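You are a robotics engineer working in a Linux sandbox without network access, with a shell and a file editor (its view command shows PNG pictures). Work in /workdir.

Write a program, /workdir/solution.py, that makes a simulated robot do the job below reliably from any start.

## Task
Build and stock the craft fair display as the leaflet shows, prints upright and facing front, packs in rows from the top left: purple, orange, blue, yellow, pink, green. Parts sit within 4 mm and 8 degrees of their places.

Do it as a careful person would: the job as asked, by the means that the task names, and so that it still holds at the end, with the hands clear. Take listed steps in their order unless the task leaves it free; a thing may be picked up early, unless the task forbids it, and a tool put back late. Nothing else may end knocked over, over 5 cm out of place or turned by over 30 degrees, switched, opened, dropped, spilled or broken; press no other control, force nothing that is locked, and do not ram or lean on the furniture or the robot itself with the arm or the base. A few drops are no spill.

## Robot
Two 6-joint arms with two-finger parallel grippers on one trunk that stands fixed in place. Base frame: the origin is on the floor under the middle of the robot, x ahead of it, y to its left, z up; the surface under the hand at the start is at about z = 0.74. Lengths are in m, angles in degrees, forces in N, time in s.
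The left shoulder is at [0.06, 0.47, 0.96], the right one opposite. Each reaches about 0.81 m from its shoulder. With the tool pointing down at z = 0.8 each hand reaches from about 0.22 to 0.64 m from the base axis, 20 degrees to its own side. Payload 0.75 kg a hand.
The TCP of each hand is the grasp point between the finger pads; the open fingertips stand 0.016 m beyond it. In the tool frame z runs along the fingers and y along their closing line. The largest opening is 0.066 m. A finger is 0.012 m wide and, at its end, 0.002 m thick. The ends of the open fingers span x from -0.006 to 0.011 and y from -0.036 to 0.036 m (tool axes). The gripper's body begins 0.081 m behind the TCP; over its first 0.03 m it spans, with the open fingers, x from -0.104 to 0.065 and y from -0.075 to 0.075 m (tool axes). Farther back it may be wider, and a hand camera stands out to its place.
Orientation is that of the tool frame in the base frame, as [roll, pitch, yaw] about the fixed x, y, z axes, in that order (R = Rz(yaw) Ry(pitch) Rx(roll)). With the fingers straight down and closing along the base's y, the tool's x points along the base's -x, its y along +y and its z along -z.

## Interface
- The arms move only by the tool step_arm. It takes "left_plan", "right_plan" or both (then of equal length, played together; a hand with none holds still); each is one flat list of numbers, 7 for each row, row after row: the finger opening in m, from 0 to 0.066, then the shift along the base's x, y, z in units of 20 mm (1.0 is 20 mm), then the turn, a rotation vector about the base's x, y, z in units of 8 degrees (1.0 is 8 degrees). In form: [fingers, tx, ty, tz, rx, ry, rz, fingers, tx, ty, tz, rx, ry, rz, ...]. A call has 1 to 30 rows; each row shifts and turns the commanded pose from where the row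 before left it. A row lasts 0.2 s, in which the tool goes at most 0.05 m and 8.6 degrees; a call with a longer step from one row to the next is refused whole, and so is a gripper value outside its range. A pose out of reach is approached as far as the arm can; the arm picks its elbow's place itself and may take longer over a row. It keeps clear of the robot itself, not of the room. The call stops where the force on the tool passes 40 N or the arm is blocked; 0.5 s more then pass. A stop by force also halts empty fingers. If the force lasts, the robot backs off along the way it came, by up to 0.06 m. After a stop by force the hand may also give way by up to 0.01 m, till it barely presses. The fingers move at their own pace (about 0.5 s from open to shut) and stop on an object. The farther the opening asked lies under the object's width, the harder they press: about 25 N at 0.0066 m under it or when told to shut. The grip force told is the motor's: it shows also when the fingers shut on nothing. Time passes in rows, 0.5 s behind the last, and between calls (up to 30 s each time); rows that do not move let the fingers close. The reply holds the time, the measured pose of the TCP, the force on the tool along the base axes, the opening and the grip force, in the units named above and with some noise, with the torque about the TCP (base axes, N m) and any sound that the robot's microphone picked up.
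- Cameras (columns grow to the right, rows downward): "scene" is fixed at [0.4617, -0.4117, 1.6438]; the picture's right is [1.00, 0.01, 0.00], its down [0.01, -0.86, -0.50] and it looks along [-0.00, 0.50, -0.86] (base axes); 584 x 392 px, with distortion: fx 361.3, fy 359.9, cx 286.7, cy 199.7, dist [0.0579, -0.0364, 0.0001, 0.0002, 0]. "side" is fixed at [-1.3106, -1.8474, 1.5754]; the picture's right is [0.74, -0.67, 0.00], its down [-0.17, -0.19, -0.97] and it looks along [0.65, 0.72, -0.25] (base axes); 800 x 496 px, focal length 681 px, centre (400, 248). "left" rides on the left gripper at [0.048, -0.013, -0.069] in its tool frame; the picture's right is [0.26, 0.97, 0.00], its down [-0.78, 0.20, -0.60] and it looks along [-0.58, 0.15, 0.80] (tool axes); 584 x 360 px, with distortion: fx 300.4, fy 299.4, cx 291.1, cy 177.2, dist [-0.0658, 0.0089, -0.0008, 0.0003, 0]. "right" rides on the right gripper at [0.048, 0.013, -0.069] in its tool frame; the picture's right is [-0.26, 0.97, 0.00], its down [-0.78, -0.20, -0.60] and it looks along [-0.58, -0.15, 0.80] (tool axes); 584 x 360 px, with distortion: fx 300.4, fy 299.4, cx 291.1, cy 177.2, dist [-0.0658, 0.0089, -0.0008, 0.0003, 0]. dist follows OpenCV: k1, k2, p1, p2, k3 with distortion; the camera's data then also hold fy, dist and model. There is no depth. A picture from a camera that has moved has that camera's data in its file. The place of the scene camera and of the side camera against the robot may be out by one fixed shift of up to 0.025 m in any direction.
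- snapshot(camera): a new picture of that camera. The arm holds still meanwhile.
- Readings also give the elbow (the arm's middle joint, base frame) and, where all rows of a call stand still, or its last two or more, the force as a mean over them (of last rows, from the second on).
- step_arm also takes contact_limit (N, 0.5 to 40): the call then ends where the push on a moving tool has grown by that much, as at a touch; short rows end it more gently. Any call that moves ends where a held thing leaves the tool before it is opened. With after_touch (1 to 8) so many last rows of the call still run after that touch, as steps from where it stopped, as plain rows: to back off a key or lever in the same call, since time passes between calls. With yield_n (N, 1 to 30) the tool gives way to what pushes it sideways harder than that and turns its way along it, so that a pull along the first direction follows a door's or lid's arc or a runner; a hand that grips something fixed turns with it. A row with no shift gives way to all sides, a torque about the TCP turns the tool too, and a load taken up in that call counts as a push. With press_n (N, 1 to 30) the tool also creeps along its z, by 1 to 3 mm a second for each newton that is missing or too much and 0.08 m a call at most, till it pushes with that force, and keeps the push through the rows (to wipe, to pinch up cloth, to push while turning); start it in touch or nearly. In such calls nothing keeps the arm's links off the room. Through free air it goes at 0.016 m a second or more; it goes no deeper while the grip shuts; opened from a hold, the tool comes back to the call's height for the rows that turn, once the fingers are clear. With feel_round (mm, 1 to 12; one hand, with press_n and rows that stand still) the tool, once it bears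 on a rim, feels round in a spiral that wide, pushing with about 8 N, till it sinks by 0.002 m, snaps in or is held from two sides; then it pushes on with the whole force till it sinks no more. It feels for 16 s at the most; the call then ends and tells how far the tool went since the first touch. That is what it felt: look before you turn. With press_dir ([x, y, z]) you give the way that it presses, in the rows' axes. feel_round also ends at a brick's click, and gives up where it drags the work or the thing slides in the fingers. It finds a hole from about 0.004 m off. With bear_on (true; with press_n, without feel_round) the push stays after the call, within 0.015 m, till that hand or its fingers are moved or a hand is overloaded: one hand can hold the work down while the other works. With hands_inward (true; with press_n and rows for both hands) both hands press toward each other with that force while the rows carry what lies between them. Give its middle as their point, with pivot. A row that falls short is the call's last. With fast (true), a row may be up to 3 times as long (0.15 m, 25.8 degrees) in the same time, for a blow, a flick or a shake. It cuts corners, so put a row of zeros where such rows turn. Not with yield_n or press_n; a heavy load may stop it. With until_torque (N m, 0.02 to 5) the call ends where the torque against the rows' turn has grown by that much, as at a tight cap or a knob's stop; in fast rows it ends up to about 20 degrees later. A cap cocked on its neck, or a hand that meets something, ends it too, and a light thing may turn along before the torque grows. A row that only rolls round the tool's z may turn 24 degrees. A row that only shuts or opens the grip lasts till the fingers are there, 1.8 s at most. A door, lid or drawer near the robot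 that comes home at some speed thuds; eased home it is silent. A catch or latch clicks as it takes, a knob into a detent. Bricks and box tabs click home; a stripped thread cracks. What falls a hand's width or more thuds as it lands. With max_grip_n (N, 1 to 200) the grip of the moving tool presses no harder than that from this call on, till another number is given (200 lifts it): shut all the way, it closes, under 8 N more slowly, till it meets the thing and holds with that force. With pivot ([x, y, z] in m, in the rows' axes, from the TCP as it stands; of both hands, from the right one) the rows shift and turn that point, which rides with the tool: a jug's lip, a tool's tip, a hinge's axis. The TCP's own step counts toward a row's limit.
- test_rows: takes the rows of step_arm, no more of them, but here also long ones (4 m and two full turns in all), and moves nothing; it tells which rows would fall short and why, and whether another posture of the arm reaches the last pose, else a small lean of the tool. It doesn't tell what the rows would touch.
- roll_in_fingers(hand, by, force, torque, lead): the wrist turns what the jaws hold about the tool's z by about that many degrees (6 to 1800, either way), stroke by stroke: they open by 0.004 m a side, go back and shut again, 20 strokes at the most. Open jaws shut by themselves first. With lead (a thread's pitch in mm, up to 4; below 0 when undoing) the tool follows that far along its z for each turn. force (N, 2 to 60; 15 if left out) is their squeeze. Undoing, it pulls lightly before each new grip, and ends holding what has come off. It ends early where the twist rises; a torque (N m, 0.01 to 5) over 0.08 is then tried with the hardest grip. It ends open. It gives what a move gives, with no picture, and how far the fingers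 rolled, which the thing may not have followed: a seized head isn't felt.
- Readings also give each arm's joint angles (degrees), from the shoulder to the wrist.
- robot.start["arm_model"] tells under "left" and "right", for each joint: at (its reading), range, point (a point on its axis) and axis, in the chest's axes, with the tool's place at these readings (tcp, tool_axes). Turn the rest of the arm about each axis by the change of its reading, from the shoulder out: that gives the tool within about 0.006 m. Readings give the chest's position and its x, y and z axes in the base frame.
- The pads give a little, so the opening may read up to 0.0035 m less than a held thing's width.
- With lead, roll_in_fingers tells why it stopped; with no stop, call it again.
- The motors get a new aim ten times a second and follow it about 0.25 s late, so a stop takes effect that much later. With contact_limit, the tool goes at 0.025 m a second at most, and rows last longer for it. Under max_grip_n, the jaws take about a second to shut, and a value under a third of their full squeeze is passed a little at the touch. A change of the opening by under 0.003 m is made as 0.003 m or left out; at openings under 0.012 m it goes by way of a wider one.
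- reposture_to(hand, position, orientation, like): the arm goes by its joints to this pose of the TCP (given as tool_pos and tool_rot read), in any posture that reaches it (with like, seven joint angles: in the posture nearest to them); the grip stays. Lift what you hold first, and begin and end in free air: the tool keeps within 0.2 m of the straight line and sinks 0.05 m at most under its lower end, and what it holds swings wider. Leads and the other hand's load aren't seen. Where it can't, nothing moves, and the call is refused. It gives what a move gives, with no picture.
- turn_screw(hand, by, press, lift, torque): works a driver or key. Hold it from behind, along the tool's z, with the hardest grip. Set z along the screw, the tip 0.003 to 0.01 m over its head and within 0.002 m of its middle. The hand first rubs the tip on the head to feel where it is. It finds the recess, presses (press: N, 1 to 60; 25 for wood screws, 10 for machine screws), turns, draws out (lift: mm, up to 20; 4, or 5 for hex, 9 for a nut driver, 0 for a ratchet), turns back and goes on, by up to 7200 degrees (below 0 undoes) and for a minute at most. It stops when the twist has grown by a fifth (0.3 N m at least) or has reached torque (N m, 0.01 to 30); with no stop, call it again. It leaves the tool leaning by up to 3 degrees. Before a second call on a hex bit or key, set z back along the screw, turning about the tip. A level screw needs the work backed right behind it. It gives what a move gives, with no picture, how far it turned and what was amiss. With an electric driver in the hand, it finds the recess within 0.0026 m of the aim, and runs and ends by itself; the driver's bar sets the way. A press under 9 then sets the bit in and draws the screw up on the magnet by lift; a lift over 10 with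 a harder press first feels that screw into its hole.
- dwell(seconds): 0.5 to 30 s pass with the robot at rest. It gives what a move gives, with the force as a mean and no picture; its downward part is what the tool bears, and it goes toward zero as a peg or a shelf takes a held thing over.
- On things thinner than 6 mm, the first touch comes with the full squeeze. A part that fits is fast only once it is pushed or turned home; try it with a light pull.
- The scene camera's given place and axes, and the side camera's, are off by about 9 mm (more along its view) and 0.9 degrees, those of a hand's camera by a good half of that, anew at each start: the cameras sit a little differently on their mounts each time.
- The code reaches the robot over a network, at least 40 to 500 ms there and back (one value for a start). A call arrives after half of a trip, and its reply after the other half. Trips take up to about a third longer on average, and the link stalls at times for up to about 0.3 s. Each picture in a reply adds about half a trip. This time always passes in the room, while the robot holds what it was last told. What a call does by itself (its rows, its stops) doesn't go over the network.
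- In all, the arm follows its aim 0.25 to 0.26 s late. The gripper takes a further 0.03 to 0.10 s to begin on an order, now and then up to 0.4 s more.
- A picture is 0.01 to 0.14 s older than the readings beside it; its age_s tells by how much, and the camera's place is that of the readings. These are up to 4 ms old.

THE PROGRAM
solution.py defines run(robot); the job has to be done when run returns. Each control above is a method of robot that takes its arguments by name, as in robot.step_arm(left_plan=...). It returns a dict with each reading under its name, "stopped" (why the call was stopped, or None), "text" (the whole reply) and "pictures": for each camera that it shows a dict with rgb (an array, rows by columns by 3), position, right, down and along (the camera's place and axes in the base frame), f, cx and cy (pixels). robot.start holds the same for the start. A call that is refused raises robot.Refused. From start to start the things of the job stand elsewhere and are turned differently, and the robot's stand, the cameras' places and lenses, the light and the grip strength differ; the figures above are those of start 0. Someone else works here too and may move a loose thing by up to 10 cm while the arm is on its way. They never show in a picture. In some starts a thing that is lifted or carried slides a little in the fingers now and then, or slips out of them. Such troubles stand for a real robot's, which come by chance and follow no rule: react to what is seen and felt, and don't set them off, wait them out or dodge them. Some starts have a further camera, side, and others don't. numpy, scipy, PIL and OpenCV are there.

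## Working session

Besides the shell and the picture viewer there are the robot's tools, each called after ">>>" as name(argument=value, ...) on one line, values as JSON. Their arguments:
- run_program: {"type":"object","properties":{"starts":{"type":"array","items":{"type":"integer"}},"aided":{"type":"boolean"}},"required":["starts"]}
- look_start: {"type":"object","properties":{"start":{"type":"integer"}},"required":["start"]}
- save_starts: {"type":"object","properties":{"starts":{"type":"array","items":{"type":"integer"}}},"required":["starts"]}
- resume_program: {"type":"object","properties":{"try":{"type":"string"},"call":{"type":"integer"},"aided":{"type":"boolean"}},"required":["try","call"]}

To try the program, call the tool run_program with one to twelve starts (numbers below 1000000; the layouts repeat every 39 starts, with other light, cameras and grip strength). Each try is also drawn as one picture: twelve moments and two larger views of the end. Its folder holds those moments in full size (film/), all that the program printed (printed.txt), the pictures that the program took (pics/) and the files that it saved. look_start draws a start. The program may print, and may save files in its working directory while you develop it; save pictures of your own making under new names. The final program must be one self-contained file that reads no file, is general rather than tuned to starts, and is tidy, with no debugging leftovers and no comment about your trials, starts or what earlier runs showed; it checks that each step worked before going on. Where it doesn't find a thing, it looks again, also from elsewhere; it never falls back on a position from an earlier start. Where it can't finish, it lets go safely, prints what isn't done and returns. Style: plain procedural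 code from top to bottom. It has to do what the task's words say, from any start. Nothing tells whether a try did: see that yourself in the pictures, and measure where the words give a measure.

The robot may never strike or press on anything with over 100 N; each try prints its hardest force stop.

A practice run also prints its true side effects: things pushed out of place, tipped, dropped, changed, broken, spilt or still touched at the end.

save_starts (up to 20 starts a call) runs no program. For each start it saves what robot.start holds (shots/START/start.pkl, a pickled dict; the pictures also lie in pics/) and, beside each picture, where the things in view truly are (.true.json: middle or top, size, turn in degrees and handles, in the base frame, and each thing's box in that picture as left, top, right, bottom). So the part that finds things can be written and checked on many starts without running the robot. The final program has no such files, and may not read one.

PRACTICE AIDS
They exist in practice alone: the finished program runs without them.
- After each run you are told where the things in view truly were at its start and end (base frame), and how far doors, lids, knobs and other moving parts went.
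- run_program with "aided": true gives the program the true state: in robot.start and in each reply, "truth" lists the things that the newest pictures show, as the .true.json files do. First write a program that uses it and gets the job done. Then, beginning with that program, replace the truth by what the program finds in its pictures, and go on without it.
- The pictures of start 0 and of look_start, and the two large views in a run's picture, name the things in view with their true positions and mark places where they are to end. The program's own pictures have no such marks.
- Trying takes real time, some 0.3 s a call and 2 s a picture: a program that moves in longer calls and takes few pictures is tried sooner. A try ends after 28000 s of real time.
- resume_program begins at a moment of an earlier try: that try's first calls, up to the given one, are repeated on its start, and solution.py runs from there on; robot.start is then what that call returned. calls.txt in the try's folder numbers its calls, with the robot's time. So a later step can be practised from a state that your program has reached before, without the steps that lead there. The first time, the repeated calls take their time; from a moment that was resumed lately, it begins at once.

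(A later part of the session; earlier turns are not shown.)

```bash
cd /workdir && cat src/10_geo.py src/20_shape.py src/30_kit.py
```

```text
import itertools
from functools import lru_cache
from types import SimpleNamespace as Bag

import cv2
import numpy as np
from scipy.linalg import block_diag
from scipy.spatial import ConvexHull
from scipy.spatial.transform import Rotation


# ---------------------------------------------------------------- rigid motions (mm, 4x4)

X, Y, Z = np.eye(3)


def length(v):
    return np.linalg.norm(v, axis=-1)


def unit(v):
    v = np.asarray(v, float)
    return v / (length(v)[..., None] + 1e-12)


def turn(axis, degrees):
    return Rotation.from_rotvec(np.multiply.outer(degrees, axis), degrees=True).as_matrix()


def frame(p=(0, 0, 0), R=np.eye(3)):
    T = np.tile(np.eye(4), np.broadcast_shapes(np.shape(p)[:-1], np.shape(R)[:-2]) + (1, 1))
    T[..., :3, 3], T[..., :3, :3] = p, R
    return T


def inv(T):
    R = np.swapaxes(T[..., :3, :3], -1, -2)
    return frame(-(R @ T[..., :3, 3:])[..., 0], R)


def put(T, points):
    """Points carried by a frame, or by each of several frames."""
    origin = T[..., :3, 3] if np.ndim(points) == 1 or T.ndim == 2 else T[..., None, :3, 3]
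    return np.asarray(points, float) @ np.swapaxes(T[..., :3, :3], -1, -2) + origin


def from_six(v):
    """A shift in mm and a rotation vector in degrees, as a frame."""
    v = np.asarray(v, float)
    return frame(v[..., :3], Rotation.from_rotvec(v[..., 3:], degrees=True).as_matrix())


def to_six(T):
    return np.concatenate([T[..., :3, 3], Rotation.from_matrix(T[..., :3, :3]).as_rotvec(degrees=True)], -1)


def raised(T, height):
    return frame(Z * height) @ T


def drawn_back(T, distance):
    return T @ frame(-Z * distance)


def gap(A, B):
    """Distance and angle between two frames."""
    v = to_six(inv(A) @ B)
    return length(v[..., :3]), length(v[..., 3:])


def carry_over(T):
    """The matrix that gives a small motion of a frame as the motion of the frame T that rides on it."""
    R = T[:3, :3].T
    return np.block([[R, np.radians(R @ np.cross(np.eye(3), T[:3, 3]).T)], [0 * R, R]])


# ---------------------------------------------------------------- shapes: convex solids and edges

SPACING = 1.5
DARK, MIXED, LIGHT = -1, 0, 1


def around(middle, half):
    return middle - half, middle + half


def corners(x, y, z):
    return np.array(list(itertools.product(x, y, z)), float)


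def edge(a, b, n1, n2, dark=(0, 0, 0), lift=(0, 0, 0), rule=0):
    """An edge between two faces. dark points to its darker side, if known; lift leads out of the solid.
    rule 0: seen with either face; 1: with the first; 2: with the first while the second is turned away;
    3: with just one of them, as the outline of a round thing is."""
    return np.r_[a, b, unit(n1), unit(n2), dark, lift, rule].astype(float)


def prism_edges(profile, axis, lo, hi):
    """Edges of a counter-clockwise profile drawn out along an axis; the profile uses the two other axes."""
    u, v = [np.eye(3)[i] for i in range(3) if i != axis]
    w = np.eye(3)[axis]
    points = [a * u + b * v for a, b in profile]
    normals = []
    for a, b in zip(points, points[1:] + points[:1]):
        normals.append(unit(((b - a) @ v) * u - ((b - a) @ u) * v))
    out = []
    for i, (a, b) in enumerate(zip(points, points[1:] + points[:1])):
        out.append(edge(a + lo * w, b + lo * w, normals[i], -w))
        out.append(edge(a + hi * w, b + hi * w, normals[i], w))
        if normals[i] @ normals[i - 1] < 0.5:
            out.append(edge(a + lo * w, a + hi * w, normals[i], normals[i - 1]))
    return out


def box_edges(x, y, z):
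    return prism_edges([(x[0], y[0]), (x[1], y[0]), (x[1], y[1]), (x[0], y[1])], 2, *z)


def slot_edges(x, y, top, chamfer):
    """The rim of a chamfered slot in a level face."""
    out = []
    ring = np.array([(x[0], y[0], top), (x[1], y[0], top), (x[1], y[1], top), (x[0], y[1], top)], float)
    for a, b in zip(ring, np.roll(ring, -1, 0)):
        inward = np.cross(Z, unit(b - a))
        slope = inward + Z
        out.append(edge(a - chamfer * Z, b - chamfer * Z, slope, inward, inward, chamfer * Z, rule=1))
        out.append(edge(a - chamfer * inward, b - chamfer * inward, Z, slope, inward, rule=2))
    return out


def make_shape(solids, edges, tone):
    """solids: the corner points of each convex piece."""
    hulls = [np.unique(ConvexHull(s).equations.round(5), axis=0) for s in solids]
    planes = np.tile([0, 0, 1, -1e6], (len(hulls), max(map(len, hulls)), 1)).astype(np.float32)
    for row, hull in zip(planes, hulls):
        row[:len(hull)] = hull
    edges = np.array(edges).reshape(-1, 19)
    size = length(edges[:, 3:6] - edges[:, :3])
    count = np.maximum(1, np.round(size / SPACING)).astype(int)
    index = np.repeat(np.arange(len(edges)), count)
    share = (np.arange(len(index)) - np.repeat(np.cumsum(count) - count, count) + 0.5) / count[index]
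    e = edges[index]
    points = np.vstack(solids)
    centre = (points.min(0) + points.max(0)) / 2
    return Bag(solids=solids, planes=planes, tone=tone, centre=centre, half=points.max(0) - centre,
               radius=length(points - centre).max(),
               p=e[:, :3] + share[:, None] * (e[:, 3:6] - e[:, :3]), along=unit(e[:, 3:6] - e[:, :3]),
               end=np.minimum(share, 1 - share) * size[index], n1=e[:, 6:9], n2=e[:, 9:12],
               dark=e[:, 12:15], lift=e[:, 15:18] + 0.25 * unit(e[:, 6:9] + e[:, 9:12]), rule=e[:, 18])


def block(x, y, z, tone, more=()):
    return make_shape([corners(x, y, z)], box_edges(x, y, z) + list(more), tone)


def ray_hits(shape, origin, rays):
    """For each ray origin + t * ray, the t at which it enters the shape (inf if it misses)."""
    out = np.full(len(rays), np.inf)
    to = shape.centre - origin
    ahead = np.maximum(unit(rays) @ to, 0)
    near = np.flatnonzero(to @ to - ahead ** 2 < shape.radius ** 2)
    if len(near):
        normals = shape.planes[..., :3]
        rate = (normals.reshape(-1, 3) @ rays[near].T.astype(np.float32)).reshape(*normals.shape[:2], -1)
        rate[np.abs(rate) < 1e-7] = 1e-7
        t = -(normals @ origin + shape.planes[..., 3]).astype(np.float32)[..., None] / rate
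        enter = np.where(rate < 0, t, -np.inf).max(1)
        leave = np.where(rate > 0, t, np.inf).min(1)
        out[near] = np.where((enter < leave) & (enter > 0), enter, np.inf).min(0)
    return out


def distance_to(shape, points):
    """Signed distance of points from a shape; near its corners it comes out a little short."""
    heights = shape.planes[..., :3].reshape(-1, 3) @ points.reshape(-1, 3).T.astype(np.float32)
    heights = heights.reshape(*shape.planes.shape[:2], -1) + shape.planes[..., 3:]
    return heights.max(1).min(0).reshape(points.shape[:-1])


def box_distance(shape, points):
    return length(np.maximum(np.abs(points - shape.centre) - shape.half, 0))


def skin(solids, spacing):
    """Points all over the solids, those on corners and edges preferred."""
    rims, faces = [], []
    for solid in solids:
        for triangle in solid[ConvexHull(solid).simplices]:
            n = int(1.5 * length(triangle - np.roll(triangle, 1, 0)).max() / spacing) + 1
            i, j = np.triu_indices(n + 1)
            weights = np.c_[i, j - i, n - j] / n
            rims.append(weights[weights.min(1) == 0] @ triangle)
            faces.append(weights @ triangle)
    points = np.vstack(list(solids) + rims + faces)
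    first = np.unique(np.round(points / spacing), axis=0, return_index=True)[1]
    return points[np.union1d(first, np.arange(sum(map(len, solids))))]


def make_cloud(points):
    """Points in small bundles, so that most of them need not be looked at singly."""
    groups = [points]
    while len(groups[0]) > 24:
        groups = [half for g in groups for half in np.array_split(g[np.argsort(g[:, np.ptp(g, axis=0).argmax()])], 2)]
    bundles = np.array([np.resize(g, (max(map(len, groups)), 3)) for g in groups])
    centres, centre = (bundles.min(1) + bundles.max(1)) / 2, (points.min(0) + points.max(0)) / 2
    return Bag(bundles=bundles, centres=centres, radii=length(bundles - centres[:, None]).max(1),
               centre=centre, radius=length(points - centre).max())


def close_in(room, cloud, frames, obstacles):
    """Lower room to the distance from the obstacles of the cloud, set at each of the frames."""
    middles = put(frames, cloud.centre)
    for shape, T in obstacles:
        to_shape = inv(T)
        rows = np.flatnonzero((box_distance(shape, put(to_shape, middles)) - cloud.radius < room) & (room > 0))
        if not len(rows):
            continue
        F = to_shape @ frames[rows]
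        centres = put(F, cloud.centres)
        i, k = np.nonzero(box_distance(shape, centres) - cloud.radii < room[rows, None])
        if not len(i):
            continue
        rough = distance_to(shape, centres[i, k])
        np.minimum.at(room, rows[i], rough + cloud.radii[k])
        near = (rough - cloud.radii[k] < room[rows[i]]) & (room[rows[i]] > 0)
        if near.any():
            i, k = i[near], k[near]
            np.minimum.at(room, rows[i], distance_to(shape, put(F[i], cloud.bundles[k])).min(1))


# ---------------------------------------------------------------- the hand and the arm's links, as shapes

PAD = np.array([3.8, 0, 9.0])
WIDE_OPEN = 66


@lru_cache(None)
def finger_shape(side):
    """A finger at zero opening, in the tool's frame."""
    mirror = np.array([1, side, 1])
    a, b, c, d = np.array([(-1.24, .14, 16.2), (8.79, .14, 16.2), (8.79, 1.85, 16.2), (-1.24, 1.85, 16.2)]) * mirror
    e, f, g, h = np.array([(-19.6, 5.1, -36), (18.96, 5.1, -36), (19.26, 24.3, -36), (-17, 24.3, -36)]) * mirror
    inner, outer, near, far = np.array([(0, -1, -.08), (0, 1, .33), (1, 0, .25), (-1, 0, .33)]) * mirror
    solids = [np.array([a, b, c, d, e, f, g, h]),
              np.vstack([[e, f, g, h], corners((-23, 27), (6, 27), (-48, -59)) * mirror]),
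              corners((-19, 18), (7, 27), (-59, -75)) * mirror]
    edges = [edge(a, b, inner, Z), edge(a, e, inner, far), edge(c, g, near, outer), edge(b, f, inner, near)]
    return make_shape(solids, edges, DARK)


@lru_cache(None)
def palm_shape(side):
    wrist = [(x, y, z) for x, y in turn(Z, np.arange(8) * 45.0)[:, :2, 0] * 40 for z in (-138, -225)]
    mount = [(x, y, z) for y in (-24, 24) for x, z in [(-100, -99), (-62, -112), (-72, -138), (-112, -120)]]
    return make_shape([corners((-18, 20), (-74, 74), (-73, -102)), corners((-40, 20), (-17, 17), (-96, -140)),
                       corners((18, 66), (2 * side, 25 * side), (-68, -93)), np.array(mount),
                       corners((-75, -30), (-16, 16), (-114, -140)), np.array(wrist)], [], DARK)


@lru_cache(None)
def palm_skin(side):
    return skin(palm_shape(side).solids, 9)


@lru_cache(None)
def hand_shape(side, opening):
    solids = [s + Y * k * opening / 2 for k in (-1, 1) for s in finger_shape(k).solids]
    shape = make_shape(solids + palm_shape(side).solids, [], DARK)
    shape.cloud = make_cloud(np.vstack([skin(solids, 5), palm_skin(side)]))
    return shape


@lru_cache(None)
def link_shapes():
    upper = make_shape([corners((-30, 30), (-40, 40), (0, 320)), corners((-30, 90), (-40, 40), (265, 335))], [], DARK)
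    fore = make_shape([corners((-32, 32), (-36, 36), (-30, 325))], [], DARK)
    for shape in (upper, fore):
        shape.cloud = make_cloud(skin(shape.solids, 22))
    return upper, fore


# ---------------------------------------------------------------- the kit
# The board's frame lies on the mat under the middle of the base: x to the back, y to the left, z up.
# A part's frame lies at the middle of its lower end, with the board's axes when the part is in its place.

STEPS = [(-48, 26), (-10, 50), (28, 74)]
SIDE_SLOTS = [85, -85]
SIGN_SLOT, TAG_SLOT, POCKET = (60, 0, 140), (-48, 141, 2), (-42.5, -142.2, 2)
RACKS = [(15, -205, 3), (15, -253, 3)]
SIGN_HOLDER, TAG_HOLDER = (85, 310, 2), (-130, 130, 2)
PACK_HOLDERS = [(x, y, 2) for x in (-115, -20, 75) for y in (-315, -393)]
SHELF_HEIGHT, NOTCH_DEPTH, PACK_DEPTH = 22, 5, 12
PACK_HUES = {'purple': 272, 'orange': 22, 'blue': 208, 'yellow': 48, 'pink': 335, 'green': 140}


def fixture_shapes():
    """What stands fast on the table, by name."""
    slots = [e for y in SIDE_SLOTS for e in slot_edges((-45.5, 45.5), around(y, 3.5), 14, 1.5)]
    slots += slot_edges(around(TAG_SLOT[0], 2), around(TAG_SLOT[1], 23.5), 14, 1.5)
    slots += slot_edges(around(POCKET[0], 18.2), around(POCKET[1], 18.2), 14, 1.5)
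    mat = [(-190, 130), (-435, 435), (-8, -0.4)]
    shapes = {'table': make_shape([corners((-220, 600), (-560, 560), (-40, -8))], [], LIGHT),
              'mat': make_shape([corners(*mat)], [e for e in box_edges(*mat) if min(e[2], e[5]) > -4], DARK),
              'base': block((-76, 76), (-170, 170), (0, 14), LIGHT, slots)}
    holders = [(p, 72, 14, 13.8) for p in RACKS] + [(p, 11, 37, 13.8) for p in PACK_HOLDERS]
    holders += [(SIGN_HOLDER, 11, 117, 15.7), (TAG_HOLDER, 10.5, 29.5, 13.8)]
    for k, (p, x, y, top) in enumerate(holders):
        shapes[f'holder {k}'] = block(around(p[0], x), around(p[1], y), (0, top), LIGHT)
    return shapes


def side_shape():
    outline = [(-70, 11), (-45, 11), (-45, 0), (45, 0), (45, 11), (71, 11), (71, 161), (64.5, 161), (62.5, 159),
               (62.5, 137), (57.5, 137), (57.5, 159), (55.5, 161), (49.2, 161)]
    pieces = [[(-45, 0), (45, 0), (45, 11), (-45, 11)], [(-70, 11), (71, 11), (71, 23), (-70, 23)],
              [(38.6, 71), (71, 71), (71, 137), (45.9, 137), (38.6, 85)],
              [(45.9, 137), (57.5, 137), (57.5, 161), (49.2, 161)], [(62.5, 137), (71, 137), (71, 161), (62.5, 161)]]
    for k, (x, z) in reversed(list(enumerate(STEPS))):
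        z, front = z - 3, x - 24 if k else -70
        lip = [(x - 10.6, z), (x - 10.6, z + 8), (x - 12.6, z + 10), (front, z + 10)]
        outline += [(x + 10.6, z + 14), (x + 10.6, z)] + lip
        pieces.append(lip + [(front - 1.7 * (k > 0), z)])
        if k:
            pieces.append([(x - 27.4, z - 24), (71, z - 24), (71, z), (x - 25.7, z), (x - 27.4, z - 10)])
    solids = [np.array([(x, y, z) for x, z in piece for y in (-3, 3)], float) for piece in pieces]
    return make_shape(solids, prism_edges(outline, 1, -3, 3), LIGHT)


def shelf_shape():
    notch = [(-5.6, 0), (-3.8, 1.8), (-3.8, NOTCH_DEPTH), (3.8, NOTCH_DEPTH), (3.8, 1.8), (5.6, 0)]
    outline = [(-110, 0)] + [(c + y, z) for c in (-85, 85) for y, z in notch]
    outline += [(110, 0), (110, SHELF_HEIGHT), (-110, SHELF_HEIGHT)]
    slots = [e for y in (-40, 40) for e in slot_edges((-2.8, 2.8), around(y, 31), SHELF_HEIGHT, 1.5)]
    solids = [corners((-10, 10), (-110, 110), (NOTCH_DEPTH, SHELF_HEIGHT))]
    solids += [corners((-10, 10), y, (0, NOTCH_DEPTH)) for y in [(-110, -88.8), (-81.2, 81.2), (88.8, 110)]]
    return make_shape(solids, prism_edges(outline, 0, -10, 10) + slots, LIGHT)


def spray_shape():
    """A square bottle with round corners, a collar, a cap, and a ring on its +x side."""
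    def ring_of(radius, count=24):
        return turn(Z, (np.arange(count) + 0.5) * 360 / count)[:, :, 0] * radius

    def tube(ring, low, high, ends):
        normals = unit(np.cross(np.roll(ring, -1, 0) - ring, Z))
        out = [edge(p + low * Z, p + high * Z, n, m, rule=3) for p, n, m in zip(ring, normals, np.roll(normals, 1, 0))]
        for z, face in ends:
            out += [edge(a + z * Z, b + z * Z, n, face) for a, b, n in zip(ring, np.roll(ring, -1, 0), normals)]
        return out

    def solid(*levels):
        return np.vstack([ring + z * Z for ring, z in levels])

    body = ring_of(7) + 10 * np.sign(ring_of(1))
    hull, collar, cap = ring_of(7.4, 8) + 10 * np.sign(ring_of(1, 8)), ring_of(12.3, 12), ring_of(10.8, 12)
    edges = tube(body, 2, 57, [(0, -Z)]) + tube(ring_of(12), 66, 80, [(65.5, -Z)])
    edges += tube(ring_of(10.5), 81, 101, [(102, Z)]) + box_edges((12, 18), (-1.5, 1.5), (69, 75))
    loop = np.array([22, 0, 78]) + ring_of(10, 12)[:, [0, 2, 1]]
    edges += [edge(a, b, Y, -Y) for a, b in zip(loop, np.roll(loop, -1, 0))]
    solids = [solid((hull, 0), (hull, 58), (collar, 65)), solid((collar, 65), (collar, 80)), solid((cap, 80), (cap, 102))]
    shape = make_shape(solids, edges, MIXED)
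    shape.bulk = make_shape(solids + [corners((11, 32.5), (-1.5, 1.5), (67, 89))], [], MIXED)
    return shape


def grid(x, y, z):
    return corners(*(np.atleast_1d(v) for v in (x, y, z)))


def make_kind(shape, pinches, seat, depth, turns=(0,)):
    """pinches: for each way of taking it, the closing axis, the width, the points and a surcharge.
    seat: the points that meet the mouth of its slot; depth: how far they go in; turns: equal ways round."""
    bulk = getattr(shape, 'bulk', shape)
    frames, widths, costs = [], [], []
    for axis, width, points, surcharge in pinches:
        reference = Z if abs(axis[2]) < 0.5 else X
        ways = turn(axis, np.arange(0, 360, 15.0)) @ reference
        for y in (axis, -axis):
            R = np.stack([np.cross(y, ways), np.broadcast_to(y, ways.shape), ways], -1)
            frames.append((frame(points[:, None], R) @ frame(-PAD)).reshape(-1, 4, 4))
            widths += [width] * len(frames[-1])
            costs += [surcharge] * len(frames[-1])
    frames, widths = np.concatenate(frames), np.array(widths)
    room = np.full(len(frames), 8.0)
    for side, back in itertools.product((-1, 1), (0, 20)):
        close_in(room, make_cloud(palm_skin(side)), drawn_back(frames, back), [(bulk, np.eye(4))])
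    for width, back in itertools.product(np.unique(widths), (0, 12, 24)):
        spare = np.where(widths == width, 2.0, -1)
        close_in(spare, hand_shape(1, opening_for(width)).cloud, drawn_back(frames, back), [(bulk, np.eye(4))])
        room[(widths == width) & (spare < 2)] = 0
    keep = room >= 8
    return Bag(shape=shape, bulk=bulk, cloud=make_cloud(skin(bulk.solids, 6)), seat=np.array(seat, float),
               depth=depth, turns=turns, grips=Bag(T=frames[keep], width=widths[keep], cost=np.array(costs)[keep]))


def opening_for(width):
    return int(min(width + 12, WIDE_OPEN))


def part_kinds():
    def band(half, y, z, dark):
        return [edge((-half, -y, z), (-half, y, z), -X, -X, dark=dark)]

    side = side_shape()
    faces = grid(np.arange(-62, 70, 12.0), 0, np.r_[19, 30:160:12.0])
    faces = faces[(distance_to(side, faces[:, None] + turn(Y, np.arange(8) * 45.0) @ X * 6.5) < 1e-3).all(1)]
    round_grips = [(axis, 21, grid(0, 0, 93), 2) for axis in turn(Z, np.arange(0, 180, 15.0)) @ X]
    return {
        'side': make_kind(side, [(Y, 6, faces, 0)], [(-45, 0, 0), (45, 0, 0)], 11),
        'shelf': make_kind(shelf_shape(), [(X, 20, grid(0, np.r_[-100, -75:76:12.5, 100], (11, 15)), 0),
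                                           (Z, 22, grid((-3, 3), (-100, -75, 0, 75, 100), 11), 1)],
                           [(0, -85, 0), (0, 85, 0)], 5, (0, 180)),
        'sign': make_kind(block((-2, 2), (-110, 110), (0, 64), DARK),
                          [(X, 4, grid(0, np.arange(-100, 101, 12.5), (10, 40, 54)), 0)],
                          [(0, -85, 0), (0, 85, 0)], 24),
        'pack': make_kind(block((-2, 2), (-29.8, 29.8), (0, 62), MIXED, band(2, 29.8, 48, Z)),
                          [(X, 4, grid(0, (-21, -10, 0, 10, 21), (9, 30, 42, 53)), 0),
                           (Y, 60, grid(0, 0, (22, 30, 38, 46, 54)), 1)], [(0, -30, 0), (0, 30, 0)], PACK_DEPTH),
        'tag': make_kind(block((-1.5, 1.5), (-22.5, 22.5), (0, 60), LIGHT, band(1.5, 22.5, 53.6, Z)),
                         [(X, 3, grid(0, (-13, 0, 13), (9, 30, 40, 51)), 0),
                          (Y, 45, grid(0, 0, (30, 40, 50)), 3)], [(0, -22, 0), (0, 22, 0)], 12),
        'spray': make_kind(spray_shape(), [(axis, 34, grid(0, 0, (14, 26, 38, 50)), 0) for axis in (X, Y)] + round_grips,
                           corners((-14, 14), (-14, 14), (0,)), 12),
    }
```

```bash
cd /workdir && cat src/40_fit.py src/50_arm.py
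```

```text
# ---------------------------------------------------------------- fitting shapes to pictures
# A node is a frame with a Gaussian prior. A view has a chain of nodes that leads to its camera,
# and items: shapes, each with the chain of nodes that leads to it.

def node(T, sigma=None, cov=None):
    if sigma is not None:
        cov = np.diag(np.square(np.asarray(sigma, float)))
    return Bag(T=T.copy(), T0=T.copy(), cov=cov, post=cov)


def spread(mm, degrees):
    return [mm] * 3 + [degrees] * 3


def chain_frame(chain):
    T = np.eye(4)
    for n in chain:
        T = T @ n.T
    return T


def item(shape, chain, name=''):
    return Bag(shape=shape, chain=list(chain), name=name)


def make_view(picture, chain):
    lens = (picture['f'], picture.get('fy', picture['f']), picture['cx'], picture['cy'],
            np.array(picture.get('dist', np.zeros(5)), float))
    return Bag(rgb=np.asarray(picture['rgb'], np.float32), lens=lens, chain=list(chain), items=[])


def project(view, points):
    """Pixels of points that are given in the camera's frame."""
    fx, fy, cx, cy, (k1, k2, p1, p2, k3) = view.lens
    x, y = (points[..., i] / np.maximum(points[..., 2], 1.0) for i in (0, 1))
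    r2 = np.minimum(x * x + y * y, 2.0)
    k = 1 + r2 * (k1 + r2 * (k2 + r2 * k3))
    return np.stack([fx * (x * k + 2 * p1 * x * y + p2 * (r2 + 2 * x * x)) + cx,
                     fy * (y * k + p1 * (r2 + 2 * y * y) + 2 * p2 * x * y) + cy], -1)


def pixel_rays(view, pixels):
    fx, fy, cx, cy, dist = view.lens
    K = np.array([[fx, 0, cx], [0, fy, cy], [0, 0, 1]])
    xy = cv2.undistortPoints(np.asarray(pixels, float).reshape(-1, 1, 2), K, dist).reshape(-1, 2)
    return np.c_[xy, np.ones(len(xy))]


def in_picture(view, pixels, margin=3):
    h, w = view.rgb.shape[:2]
    return ((pixels >= margin) & (pixels <= np.array([w, h]) - 1 - margin)).all(-1)


def colours_at(view, pixels):
    pixels = pixels.astype(np.float32)
    return cv2.remap(view.rgb, pixels[..., 0], pixels[..., 1], cv2.INTER_LINEAR, borderMode=cv2.BORDER_REPLICATE)


def cast(view, rays, skip=()):
    """The first item that each ray of the camera meets: its t and its number (-1 for none)."""
    camera = chain_frame(view.chain)
    first, which = np.full(len(rays), np.inf), np.full(len(rays), -1)
    for k, it in enumerate(view.items):
        if it.name not in skip:
            T = inv(chain_frame(it.chain)) @ camera
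            t = ray_hits(it.shape, T[:3, 3], rays @ T[:3, :3].T)
            which[t < first] = k
            first = np.minimum(first, t)
    return first, which


def edge_samples(view, chosen, step):
    """Points on the visible edges of the chosen items, about step pixels apart, in the camera's frame."""
    to_camera = inv(chain_frame(view.chain))
    rows = []
    for k in chosen:
        s, T = view.items[k].shape, to_camera @ chain_frame(view.items[k].chain)
        sight = unit(inv(T)[:3, 3] - s.p)
        f1, f2 = (sight * s.n1).sum(1), (sight * s.n2).sum(1)
        seen = np.choose(s.rule.astype(int),
                         [np.maximum(f1, f2) > 0.03, f1 > 0.03, (f1 > 0.03) & (f2 < 0), f1 * f2 < 0])
        p = put(T, s.p)
        i = np.flatnonzero(seen & (p[:, 2] > 15) & in_picture(view, project(view, p)))
        along = s.along[i] @ T[:3, :3].T
        run = project(view, p[i] + along * 0.05) - project(view, p[i] - along * 0.05)
        scale = length(run) * 10
        keep = (np.diff(np.floor(np.cumsum(scale * SPACING) / step), prepend=0) > 0) & (s.end[i] * scale > 1.5)
        i, run = i[keep], unit(run[keep])
        rows.append(np.c_[p[i], put(T, s.p[i] + s.lift[i]), s.dark[i] @ T[:3, :3].T, run[:, 1], -run[:, 0],
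                          np.full(len(i), k), i, (f1[i] > 0) & (f2[i] > 0)])
    rows = np.vstack(rows)
    p, probe, dark, normal = rows[:, :3], rows[:, 3:6], rows[:, 6:9], rows[:, 9:11]
    own = rows[:, 11].astype(int)
    aside = np.c_[normal, np.zeros(len(p))] * probe[:, 2:] * 2.5 / view.lens[0]
    t, which = cast(view, np.vstack([probe, p + aside, p - aside]))
    t, which = t.reshape(3, -1), which.reshape(3, -1)
    covered = (t[1:] < 0.97) & (which[1:] != own)
    keep = (t[0] > 0.999) & ~covered.any(0)
    tones = np.array([it.shape.tone for it in view.items] + [MIXED])[which]
    polarity = np.where(tones[1] * tones[2] < 0, tones[1], 0)
    towards_dark = ((project(view, p + 0.1 * dark) - project(view, p)) * normal).sum(1)
    polarity = np.where(np.abs(dark).sum(1) > 0, -np.sign(towards_dark), polarity)
    return Bag(p=p[keep], normal=normal[keep], item=own[keep], sample=rows[keep, 12].astype(int),
               crease=rows[keep, 13] > 0, polarity=polarity[keep], pixel=project(view, p[keep]))


def edge_candidates(view, s, reach, count):
    """The strongest steps in colour across each sample: their offsets in pixels, and their weights."""
    offsets = np.arange(-reach - 1.5, reach + 1.6, 0.5)
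    line = s.pixel[:, None] + offsets[:, None] * s.normal[:, None]
    run = np.c_[-s.normal[:, 1], s.normal[:, 0]][:, None]
    strips = [colours_at(view, line + k * run) for k in (-2, -1, 0, 1, 2)]
    profile = sum(strips) / 5
    rise = profile[:, 3:] - profile[:, :-3]
    size = np.sqrt((rise ** 2).mean(2))
    slant = np.sqrt(((strips[3] + strips[4] - strips[0] - strips[1]) ** 2).mean(2))[:, 1:-2] / 4
    before, middle, after = size[:, :-2], size[:, 1:-1], size[:, 2:]
    contrast = middle / (4 + 0.035 * profile[:, 2:-3].mean(2))
    weight = np.clip(contrast - 0.6, 0, None) ** 2
    weight = weight / (weight + 2) / (1 + (slant[:, 1:-1] / (0.45 * middle + 1)) ** 4)
    weight *= (middle >= before) & (middle > after) & in_picture(view, line[:, 2:-3], 2)
    weight *= np.where(rise[:, 1:-1].sum(2) * s.polarity[:, None] < 0, 0.03, 1)
    weight *= 0.4 + 0.6 * middle / (cv2.dilate(middle, np.ones((1, 13))) + 1e-6)
    fine = 0.25 * (before - after) / np.minimum(before - 2 * middle + after, -1e-6)
    best = np.argsort(-weight, 1)[:, :count]
    where = offsets[2:-3] + 0.25 + np.clip(fine, -0.25, 0.25)
    return np.take_along_axis(where, best, 1), np.take_along_axis(weight, best, 1)


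def edge_pull(view, s):
    """How far each sample moves along its normal, in pixels, for each mm along the camera's axes."""
    nudge = 0.05 * np.eye(3)[:, None]
    return ((project(view, s.p + nudge) - project(view, s.p - nudge)) * s.normal).sum(2).T * 10


def edge_jacobian(view, s, free):
    """How far each sample moves along its normal, in pixels, for each motion of each free node."""
    pull = edge_pull(view, s)
    to_camera = inv(chain_frame(view.chain))
    J = np.zeros((len(s.p), 6 * len(free)))
    chains = [(view.chain, np.ones(len(s.p), bool), -1)]
    chains += [(view.items[k].chain, s.item == k, 1) for k in np.unique(s.item)]
    for chain, rows, sign in chains:
        T = to_camera
        for n in chain:
            T = T @ n.T
            for j in [j for j, f in enumerate(free) if f is n]:
                J[rows, 6 * j:6 * j + 3] += sign * pull[rows] @ T[:3, :3]
                lever = np.cross(s.p[rows] - T[:3, 3], pull[rows])
                J[rows, 6 * j + 3:6 * j + 6] += sign * np.radians(lever @ T[:3, :3])
    return J


def moves_with(view, it, free):
    return any(any(n is f for n in it.chain) != any(n is f for n in view.chain) for f in free)


def measure(views, free, names, cov, step, most):
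    """Look for the edges of the named items (all, without names) as far as cov lets them stray."""
    parts = []
    for v, view in enumerate(views):
        chosen = [k for k, it in enumerate(view.items)
                  if len(it.shape.p) and (names is None or it.name in names) and moves_with(view, it, free)]
        s = edge_samples(view, chosen, step) if chosen else None
        if s is None or not len(s.p):
            continue
        J = edge_jacobian(view, s, free)
        stray = np.sqrt(((J @ cov) * J).sum(1))
        reach = int(np.clip(3 * np.percentile(stray, 90) + 2.5, 3, 70))
        where, weight = edge_candidates(view, s, reach, most)
        parts.append((J, where, weight, stray, np.array([view.items[k].name for k in s.item]), s.crease,
                      np.full(len(J), v), s.pixel, s.normal, s.sample))
    if not parts:
        return None
    fields = ('J', 'where', 'weight', 'stray', 'name', 'crease', 'view', 'pixel', 'normal', 'sample')
    return Bag(**{f: np.concatenate(column) for f, column in zip(fields, zip(*parts))})


EDGE_NOISE = 1.2


def settle(m, starts, mean, info, widths):
    """Pull each start toward the edge candidates, ever more narrowly. Gives the results and their scores."""
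    d, J = starts.copy(), m.J
    outer = (J[:, :, None] * J[:, None, :]).reshape(len(J), -1) if len(d) > 1 else None
    for width in widths:
        miss = (m.where[None] - (d @ J.T)[:, :, None]).astype(np.float32)
        like = m.weight * np.exp(-0.5 * (miss / width) ** 2)
        total = like.sum(2) + 0.12
        trust = np.where(m.crease, 0.5, 1) / max(EDGE_NOISE, 2 * width) ** 2
        w, pull = like.sum(2) / total * trust, (like * miss).sum(2) / total * trust
        A = info + ((w @ outer).reshape(len(d), *info.shape) if len(d) > 1 else ((J.T * w) @ J)[None])
        d = d + np.linalg.solve(A, (pull @ J + (mean - d) @ info)[..., None])[..., 0]
    score = np.log(total / 0.12).sum(1) - 1.5 * (((d - mean) @ info) * (d - mean)).sum(1)
    return d, score, A, like.sum(2)


def fit(views, free, names=None, tries=40, rounds=3):
    """Move the free nodes until the items' edges lie on the edges in the pictures.
    With tries, the whole of the priors is searched first. Gives the last measurement, or None."""
    size = 6 * len(free)
    prior = np.zeros((size, size))
    for j, n in enumerate(free):
        prior[6 * j:6 * j + 6, 6 * j:6 * j + 6] = n.cov
    info, rng, m = np.linalg.inv(prior), np.random.default_rng(0), None
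    for k in range(rounds):
        mean = np.concatenate([to_six(inv(n.T) @ n.T0) for n in free])
        wide = k == 0 and tries > 0
        m = measure(views, free, names, prior if wide else 0 * prior, 7 if wide else 4, 5 if wide else 2)
        if m is None:
            return None
        if wide:
            starts = mean + rng.standard_normal((tries, size)) @ np.linalg.cholesky(prior).T
            starts[0] = 0
            top = np.clip(np.median(m.stray) * 0.5, 1.5, 8)
            d, score, A, like = settle(m, starts, mean, info, np.geomspace(top, 0.8, 10))
        else:
            d, score, A, like = settle(m, np.zeros((1, size)), mean, info,
                                       [1.5, 1.2, 1, 0.8, 0.6] if k < rounds - 1 else [0.8, 0.6, 0.5, 0.5, 0.5])
        best = np.argmax(score)
        m.cov, m.score, m.found = np.linalg.inv(A[best]), score[best], like[best] > 0.1
        for j, n in enumerate(free):
            n.T = n.T @ from_six(d[best, 6 * j:6 * j + 6])
            n.post = m.cov[6 * j:6 * j + 6, 6 * j:6 * j + 6]
    return m


# ---------------------------------------------------------------- the arms: kinematics and their errors
# q is always as the motors read it. A Kalman filter learns from the pictures where the shoulder stands
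# on the board, and how the true joints and the true tool differ from the readings.

SHOULDER, ELBOW, FOREARM, WRIST_TO_TCP = np.array([60, -470, 960]), np.array([59.5, 0, 300]), 300, 199.8
JOINTS = [(2, 0 * Z), (1, 0 * Z), (1, ELBOW), (2, FOREARM * Z), (1, 0 * Z), (2, 0 * Z)]
LOW, HIGH = np.array([-170, -95, 22, -165, 13, -168]), np.array([170, 66, 165, 165, 120, 168])
MOUNTS = {'left': [47.82, -12.71, -69.54, -31.16, -23.97, 72.44], 'right': [47.92, 12.8, -69.62, -25.68, -33.36, 100.79]}
WANDER = np.array([0.04, 0.05, 0.05, 0.12, 0.12, 0.12])
SLACK = np.array([0.12, 0.8, 0.28, 0.15, 0.28, 0.12])


def spin(axis, degrees):
    i, j, a = (axis + 1) % 3, (axis + 2) % 3, np.radians(degrees)
    T = np.tile(np.eye(4), np.shape(a) + (1, 1))
    T[..., i, i] = T[..., j, j] = np.cos(a)
    T[..., j, i], T[..., i, j] = np.sin(a), -np.sin(a)
    return T


def links(side, q):
    """The frames of the six joints and of the tool, from the shoulder."""
    frames = [np.eye(4)]
    for j, (axis, step) in enumerate(JOINTS):
        frames.append(frames[-1] @ frame(step) @ spin(axis, q[..., j] * (side if axis == 2 else 1)))
    return frames[1:] + [frames[-1] @ frame(WRIST_TO_TCP * Z)]


def solve_joints(side, T):
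    """Joints that bring the tool to T, from the shoulder; beyond its reach the arm is stretched."""
    wrist = T[..., :3, 3] - WRIST_TO_TCP * T[..., :3, 2]
    upper, crook = length(ELBOW), np.arctan2(ELBOW[0], ELBOW[2])
    bend = np.arccos(np.clip((length(wrist) ** 2 - upper ** 2 - FOREARM ** 2) / (2 * upper * FOREARM), -1, 1))
    lift = (np.arctan2(length(wrist[..., :2]), wrist[..., 2]) - crook
            - np.arctan2(FOREARM * np.sin(bend), upper + FOREARM * np.cos(bend)))
    q1, q2, q3 = np.degrees([np.arctan2(wrist[..., 1], wrist[..., 0]), lift, bend + crook])
    M = spin(1, -q2 - q3) @ spin(2, -q1) @ T
    q4, q5, q6 = np.degrees([np.arctan2(M[..., 1, 2], M[..., 0, 2]), np.arccos(np.clip(M[..., 2, 2], -1, 1)),
                             np.arctan2(M[..., 2, 1], -M[..., 2, 0])])
    return np.stack([side * q1, q2, q3, side * q4, q5, side * q6], -1)


def leverage(side, q):
    """The lever of the hand's weight about each joint, in half metres."""
    frames = links(side, q)
    weight = put(frames[-1], -100 * Z)
    return np.stack([np.cross(F[..., :3, axis], F[..., :3, 3] - weight)[..., 2]
                     for F, (axis, _) in zip(frames, JOINTS)], -1) / 500


def joint_errors(arm, q):
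    return arm.errors[0] + arm.errors[1] * leverage(arm.side, q) + arm.errors[2]


def arm_frames(arm, q):
    """Where the upper arm, the forearm and the tool truly are on the board."""
    frames = links(arm.side, q + joint_errors(arm, q))
    return arm.base @ frames[1], arm.base @ frames[2], arm.base @ frames[-1] @ arm.tip


def tool_at(arm, q):
    return arm_frames(arm, q)[2]


def joints_for(arm, T):
    q = solve_joints(arm.side, inv(arm.base) @ T @ inv(arm.tip))
    return q - joint_errors(arm, q - arm.errors[0])


def error_jacobian(arm):
    """How the tool moves with the filter's states: base, tip, joint offsets, sag and wander."""
    frames = links(arm.side, arm.q + joint_errors(arm, arm.q))
    tool = frames[-1] @ arm.tip
    joints = np.array([carry_over(inv(F) @ tool)[:, 3 + axis] * (arm.side if axis == 2 else 1)
                       for F, (axis, _) in zip(frames, JOINTS)]).T
    return np.hstack([carry_over(tool), np.eye(6), joints, joints * leverage(arm.side, arm.q), joints])


def take_pose(arm, T):
    """Take in a reading of the tool's pose in the robot's frame."""
    q = solve_joints(arm.side, inv(arm.shoulder) @ T)
    keep = np.r_[np.ones(24), np.full(6, np.exp(-length(q - arm.q) / 40))]
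    arm.errors[2] *= keep[-1]
    arm.cov = arm.cov * np.outer(keep, keep) + np.diag((1 - keep ** 2) * np.r_[np.zeros(24), WANDER ** 2])
    arm.q = q
    update_tool(arm)


def update_tool(arm):
    J = error_jacobian(arm)
    arm.node.T = arm.node.T0 = tool_at(arm, arm.q)
    arm.node.cov = arm.node.post = J @ arm.cov @ J.T + np.diag(np.square(spread(0.15, 0.04)))


def learn_errors(arm):
    """Pass what a fit has found out about the tool's pose on to the filter."""
    gain = arm.cov @ error_jacobian(arm).T @ np.linalg.inv(arm.node.cov)
    step = gain @ to_six(inv(arm.node.T0) @ arm.node.T)
    arm.cov = arm.cov - gain @ (arm.node.cov - arm.node.post) @ gain.T
    arm.base, arm.tip = arm.base @ from_six(step[:6]), arm.tip @ from_six(step[6:12])
    arm.errors += step[12:].reshape(3, 6)
    update_tool(arm)


def read_tool(reply, name):
    R = Rotation.from_euler('xyz', reply[name + '_tool_rot'], degrees=True).as_matrix()
    return frame(np.array(reply[name + '_tool_pos']) * 1000, R)


def nearest_turn(columns):
    U, _, V = np.linalg.svd(np.column_stack(columns))
    return U @ V


def read_camera(picture):
    return frame(np.array(picture['position']) * 1000, nearest_turn([picture[k] for k in ('right', 'down', 'along')]))


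def make_arm(start, name, side):
    shoulder, model = frame(SHOULDER * [1, side, 1]), start['arm_model'][name]
    tool = frame(np.array(model['tcp']) * 1000 + SHOULDER[2] * Z, nearest_turn(model['tool_axes']))
    q = solve_joints(side, inv(shoulder) @ tool)
    sigma = np.r_[18, 18, 5, 0.1, 0.1, 1.5, spread(0.5, 0.15), 1.5, 1, 1, 3, 2.5, 3, 0, 0.3, 0.3, 1, 1, 0, WANDER]
    return Bag(name=name, side=side, shoulder=shoulder, base=shoulder, tip=np.eye(4), errors=np.zeros((3, 6)),
               cov=np.diag(sigma ** 2), node=node(tool), q=q, plan=[q], rows=[], aim=tool, bias=np.zeros(6),
               heading=np.zeros(6), opening=WIDE_OPEN, width=start[name + '_width'] * 1000, part=None,
               stated_mount=inv(tool) @ read_camera(start['pictures'][name]),
               mount=node(from_six(MOUNTS[name]), [3.5, 3.5, 7, 0.4, 0.4, 0.4]))


# ---------------------------------------------------------------- moving
# Rows are queued for each arm and then played together. A joint stays short of its aim by a slack that
# depends on the way it last went, and by a bias that is learned from each stop in free air.

def add_rows(arm, path):
    for k, q in enumerate(path):
        ahead = path[min(k + 2, len(path) - 1)] - arm.plan[-1]
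        arm.heading = np.where(np.abs(ahead) > 0.02 + 0.12 * SLACK, np.sign(ahead), arm.heading)
        aim = arm.shoulder @ links(arm.side, q + arm.bias + SLACK * arm.heading)[-1]
        shift, swing = aim[:3, 3] - arm.aim[:3, 3], to_six(aim @ inv(arm.aim))[3:]
        n = int(max(length(shift) / 49, length(swing) / 8.5)) + 1
        arm.rows += [[arm.opening / 1000, *(shift / 20 / n), *(swing / 8 / n)]] * n
        arm.plan += [q] * n
        arm.aim = aim


def pause(arm, rows):
    arm.rows += [[arm.opening / 1000, 0, 0, 0, 0, 0, 0]] * rows
    arm.plan += arm.plan[-1:] * rows


def set_opening(arm, opening, rows=0):
    arm.opening = opening
    pause(arm, rows)


def glide(arm, T, step=12):
    """Queue a straight move of the tool, in rows of about step mm."""
    start = tool_at(arm, arm.plan[-1])
    move = to_six(inv(start) @ T)
    n = int(max(length(move[:3]) / step, length(move[3:]) / 4)) + 1
    path = joints_for(arm, start @ from_six(np.outer(np.arange(1, n + 1) / n, move)))
    add_rows(arm, np.clip(path, LOW - [4, 4, 5, 5, 8, 5], HIGH + [4, 3, 5, 5, 4, 5]))


def play(world, touching=()):
    """Run the queued rows. The arms in touching may bear on something. Gives the reason of a stop, or None."""
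    moving = [arm for arm in world.arms if arm.rows]
    count, stopped = max([len(arm.rows) + 1 for arm in moving], default=0), None
    for arm in moving:
        pause(arm, count - len(arm.rows))
    for first in range(0, count, 30):
        reply = world.robot.step_arm(**{arm.name + '_plan': [float(v) for row in arm.rows[first:first + 30] for v in row]
                                        for arm in moving})
        for arm in world.arms:
            take_pose(arm, read_tool(reply, arm.name))
            arm.width = reply[arm.name + '_width'] * 1000
        stopped = reply['stopped']
        if stopped:
            break
    for arm in world.arms:
        if arm.rows and stopped:
            arm.aim, arm.heading = read_tool(reply, arm.name), np.zeros(6)
        elif arm.rows and all(arm is not other for other in touching):
            arm.bias = np.clip(arm.bias + arm.plan[-1] - arm.q, -6, 6)
        arm.plan, arm.rows = [arm.q], []
    return stopped


def line_up(world, arm, T, points, axes, allowed, tries=4):
    """Correct the tool till the points that ride on it are, along the axes, within allowed of where T has them."""
    for k in range(tries + 1):
        miss = (np.abs((put(arm.node.T, points) - put(T, points)) @ axes) / allowed).max()
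        if miss < 1 + 0.25 * k or k == tries:
            return miss
        glide(arm, T, 6)
        play(world)
```

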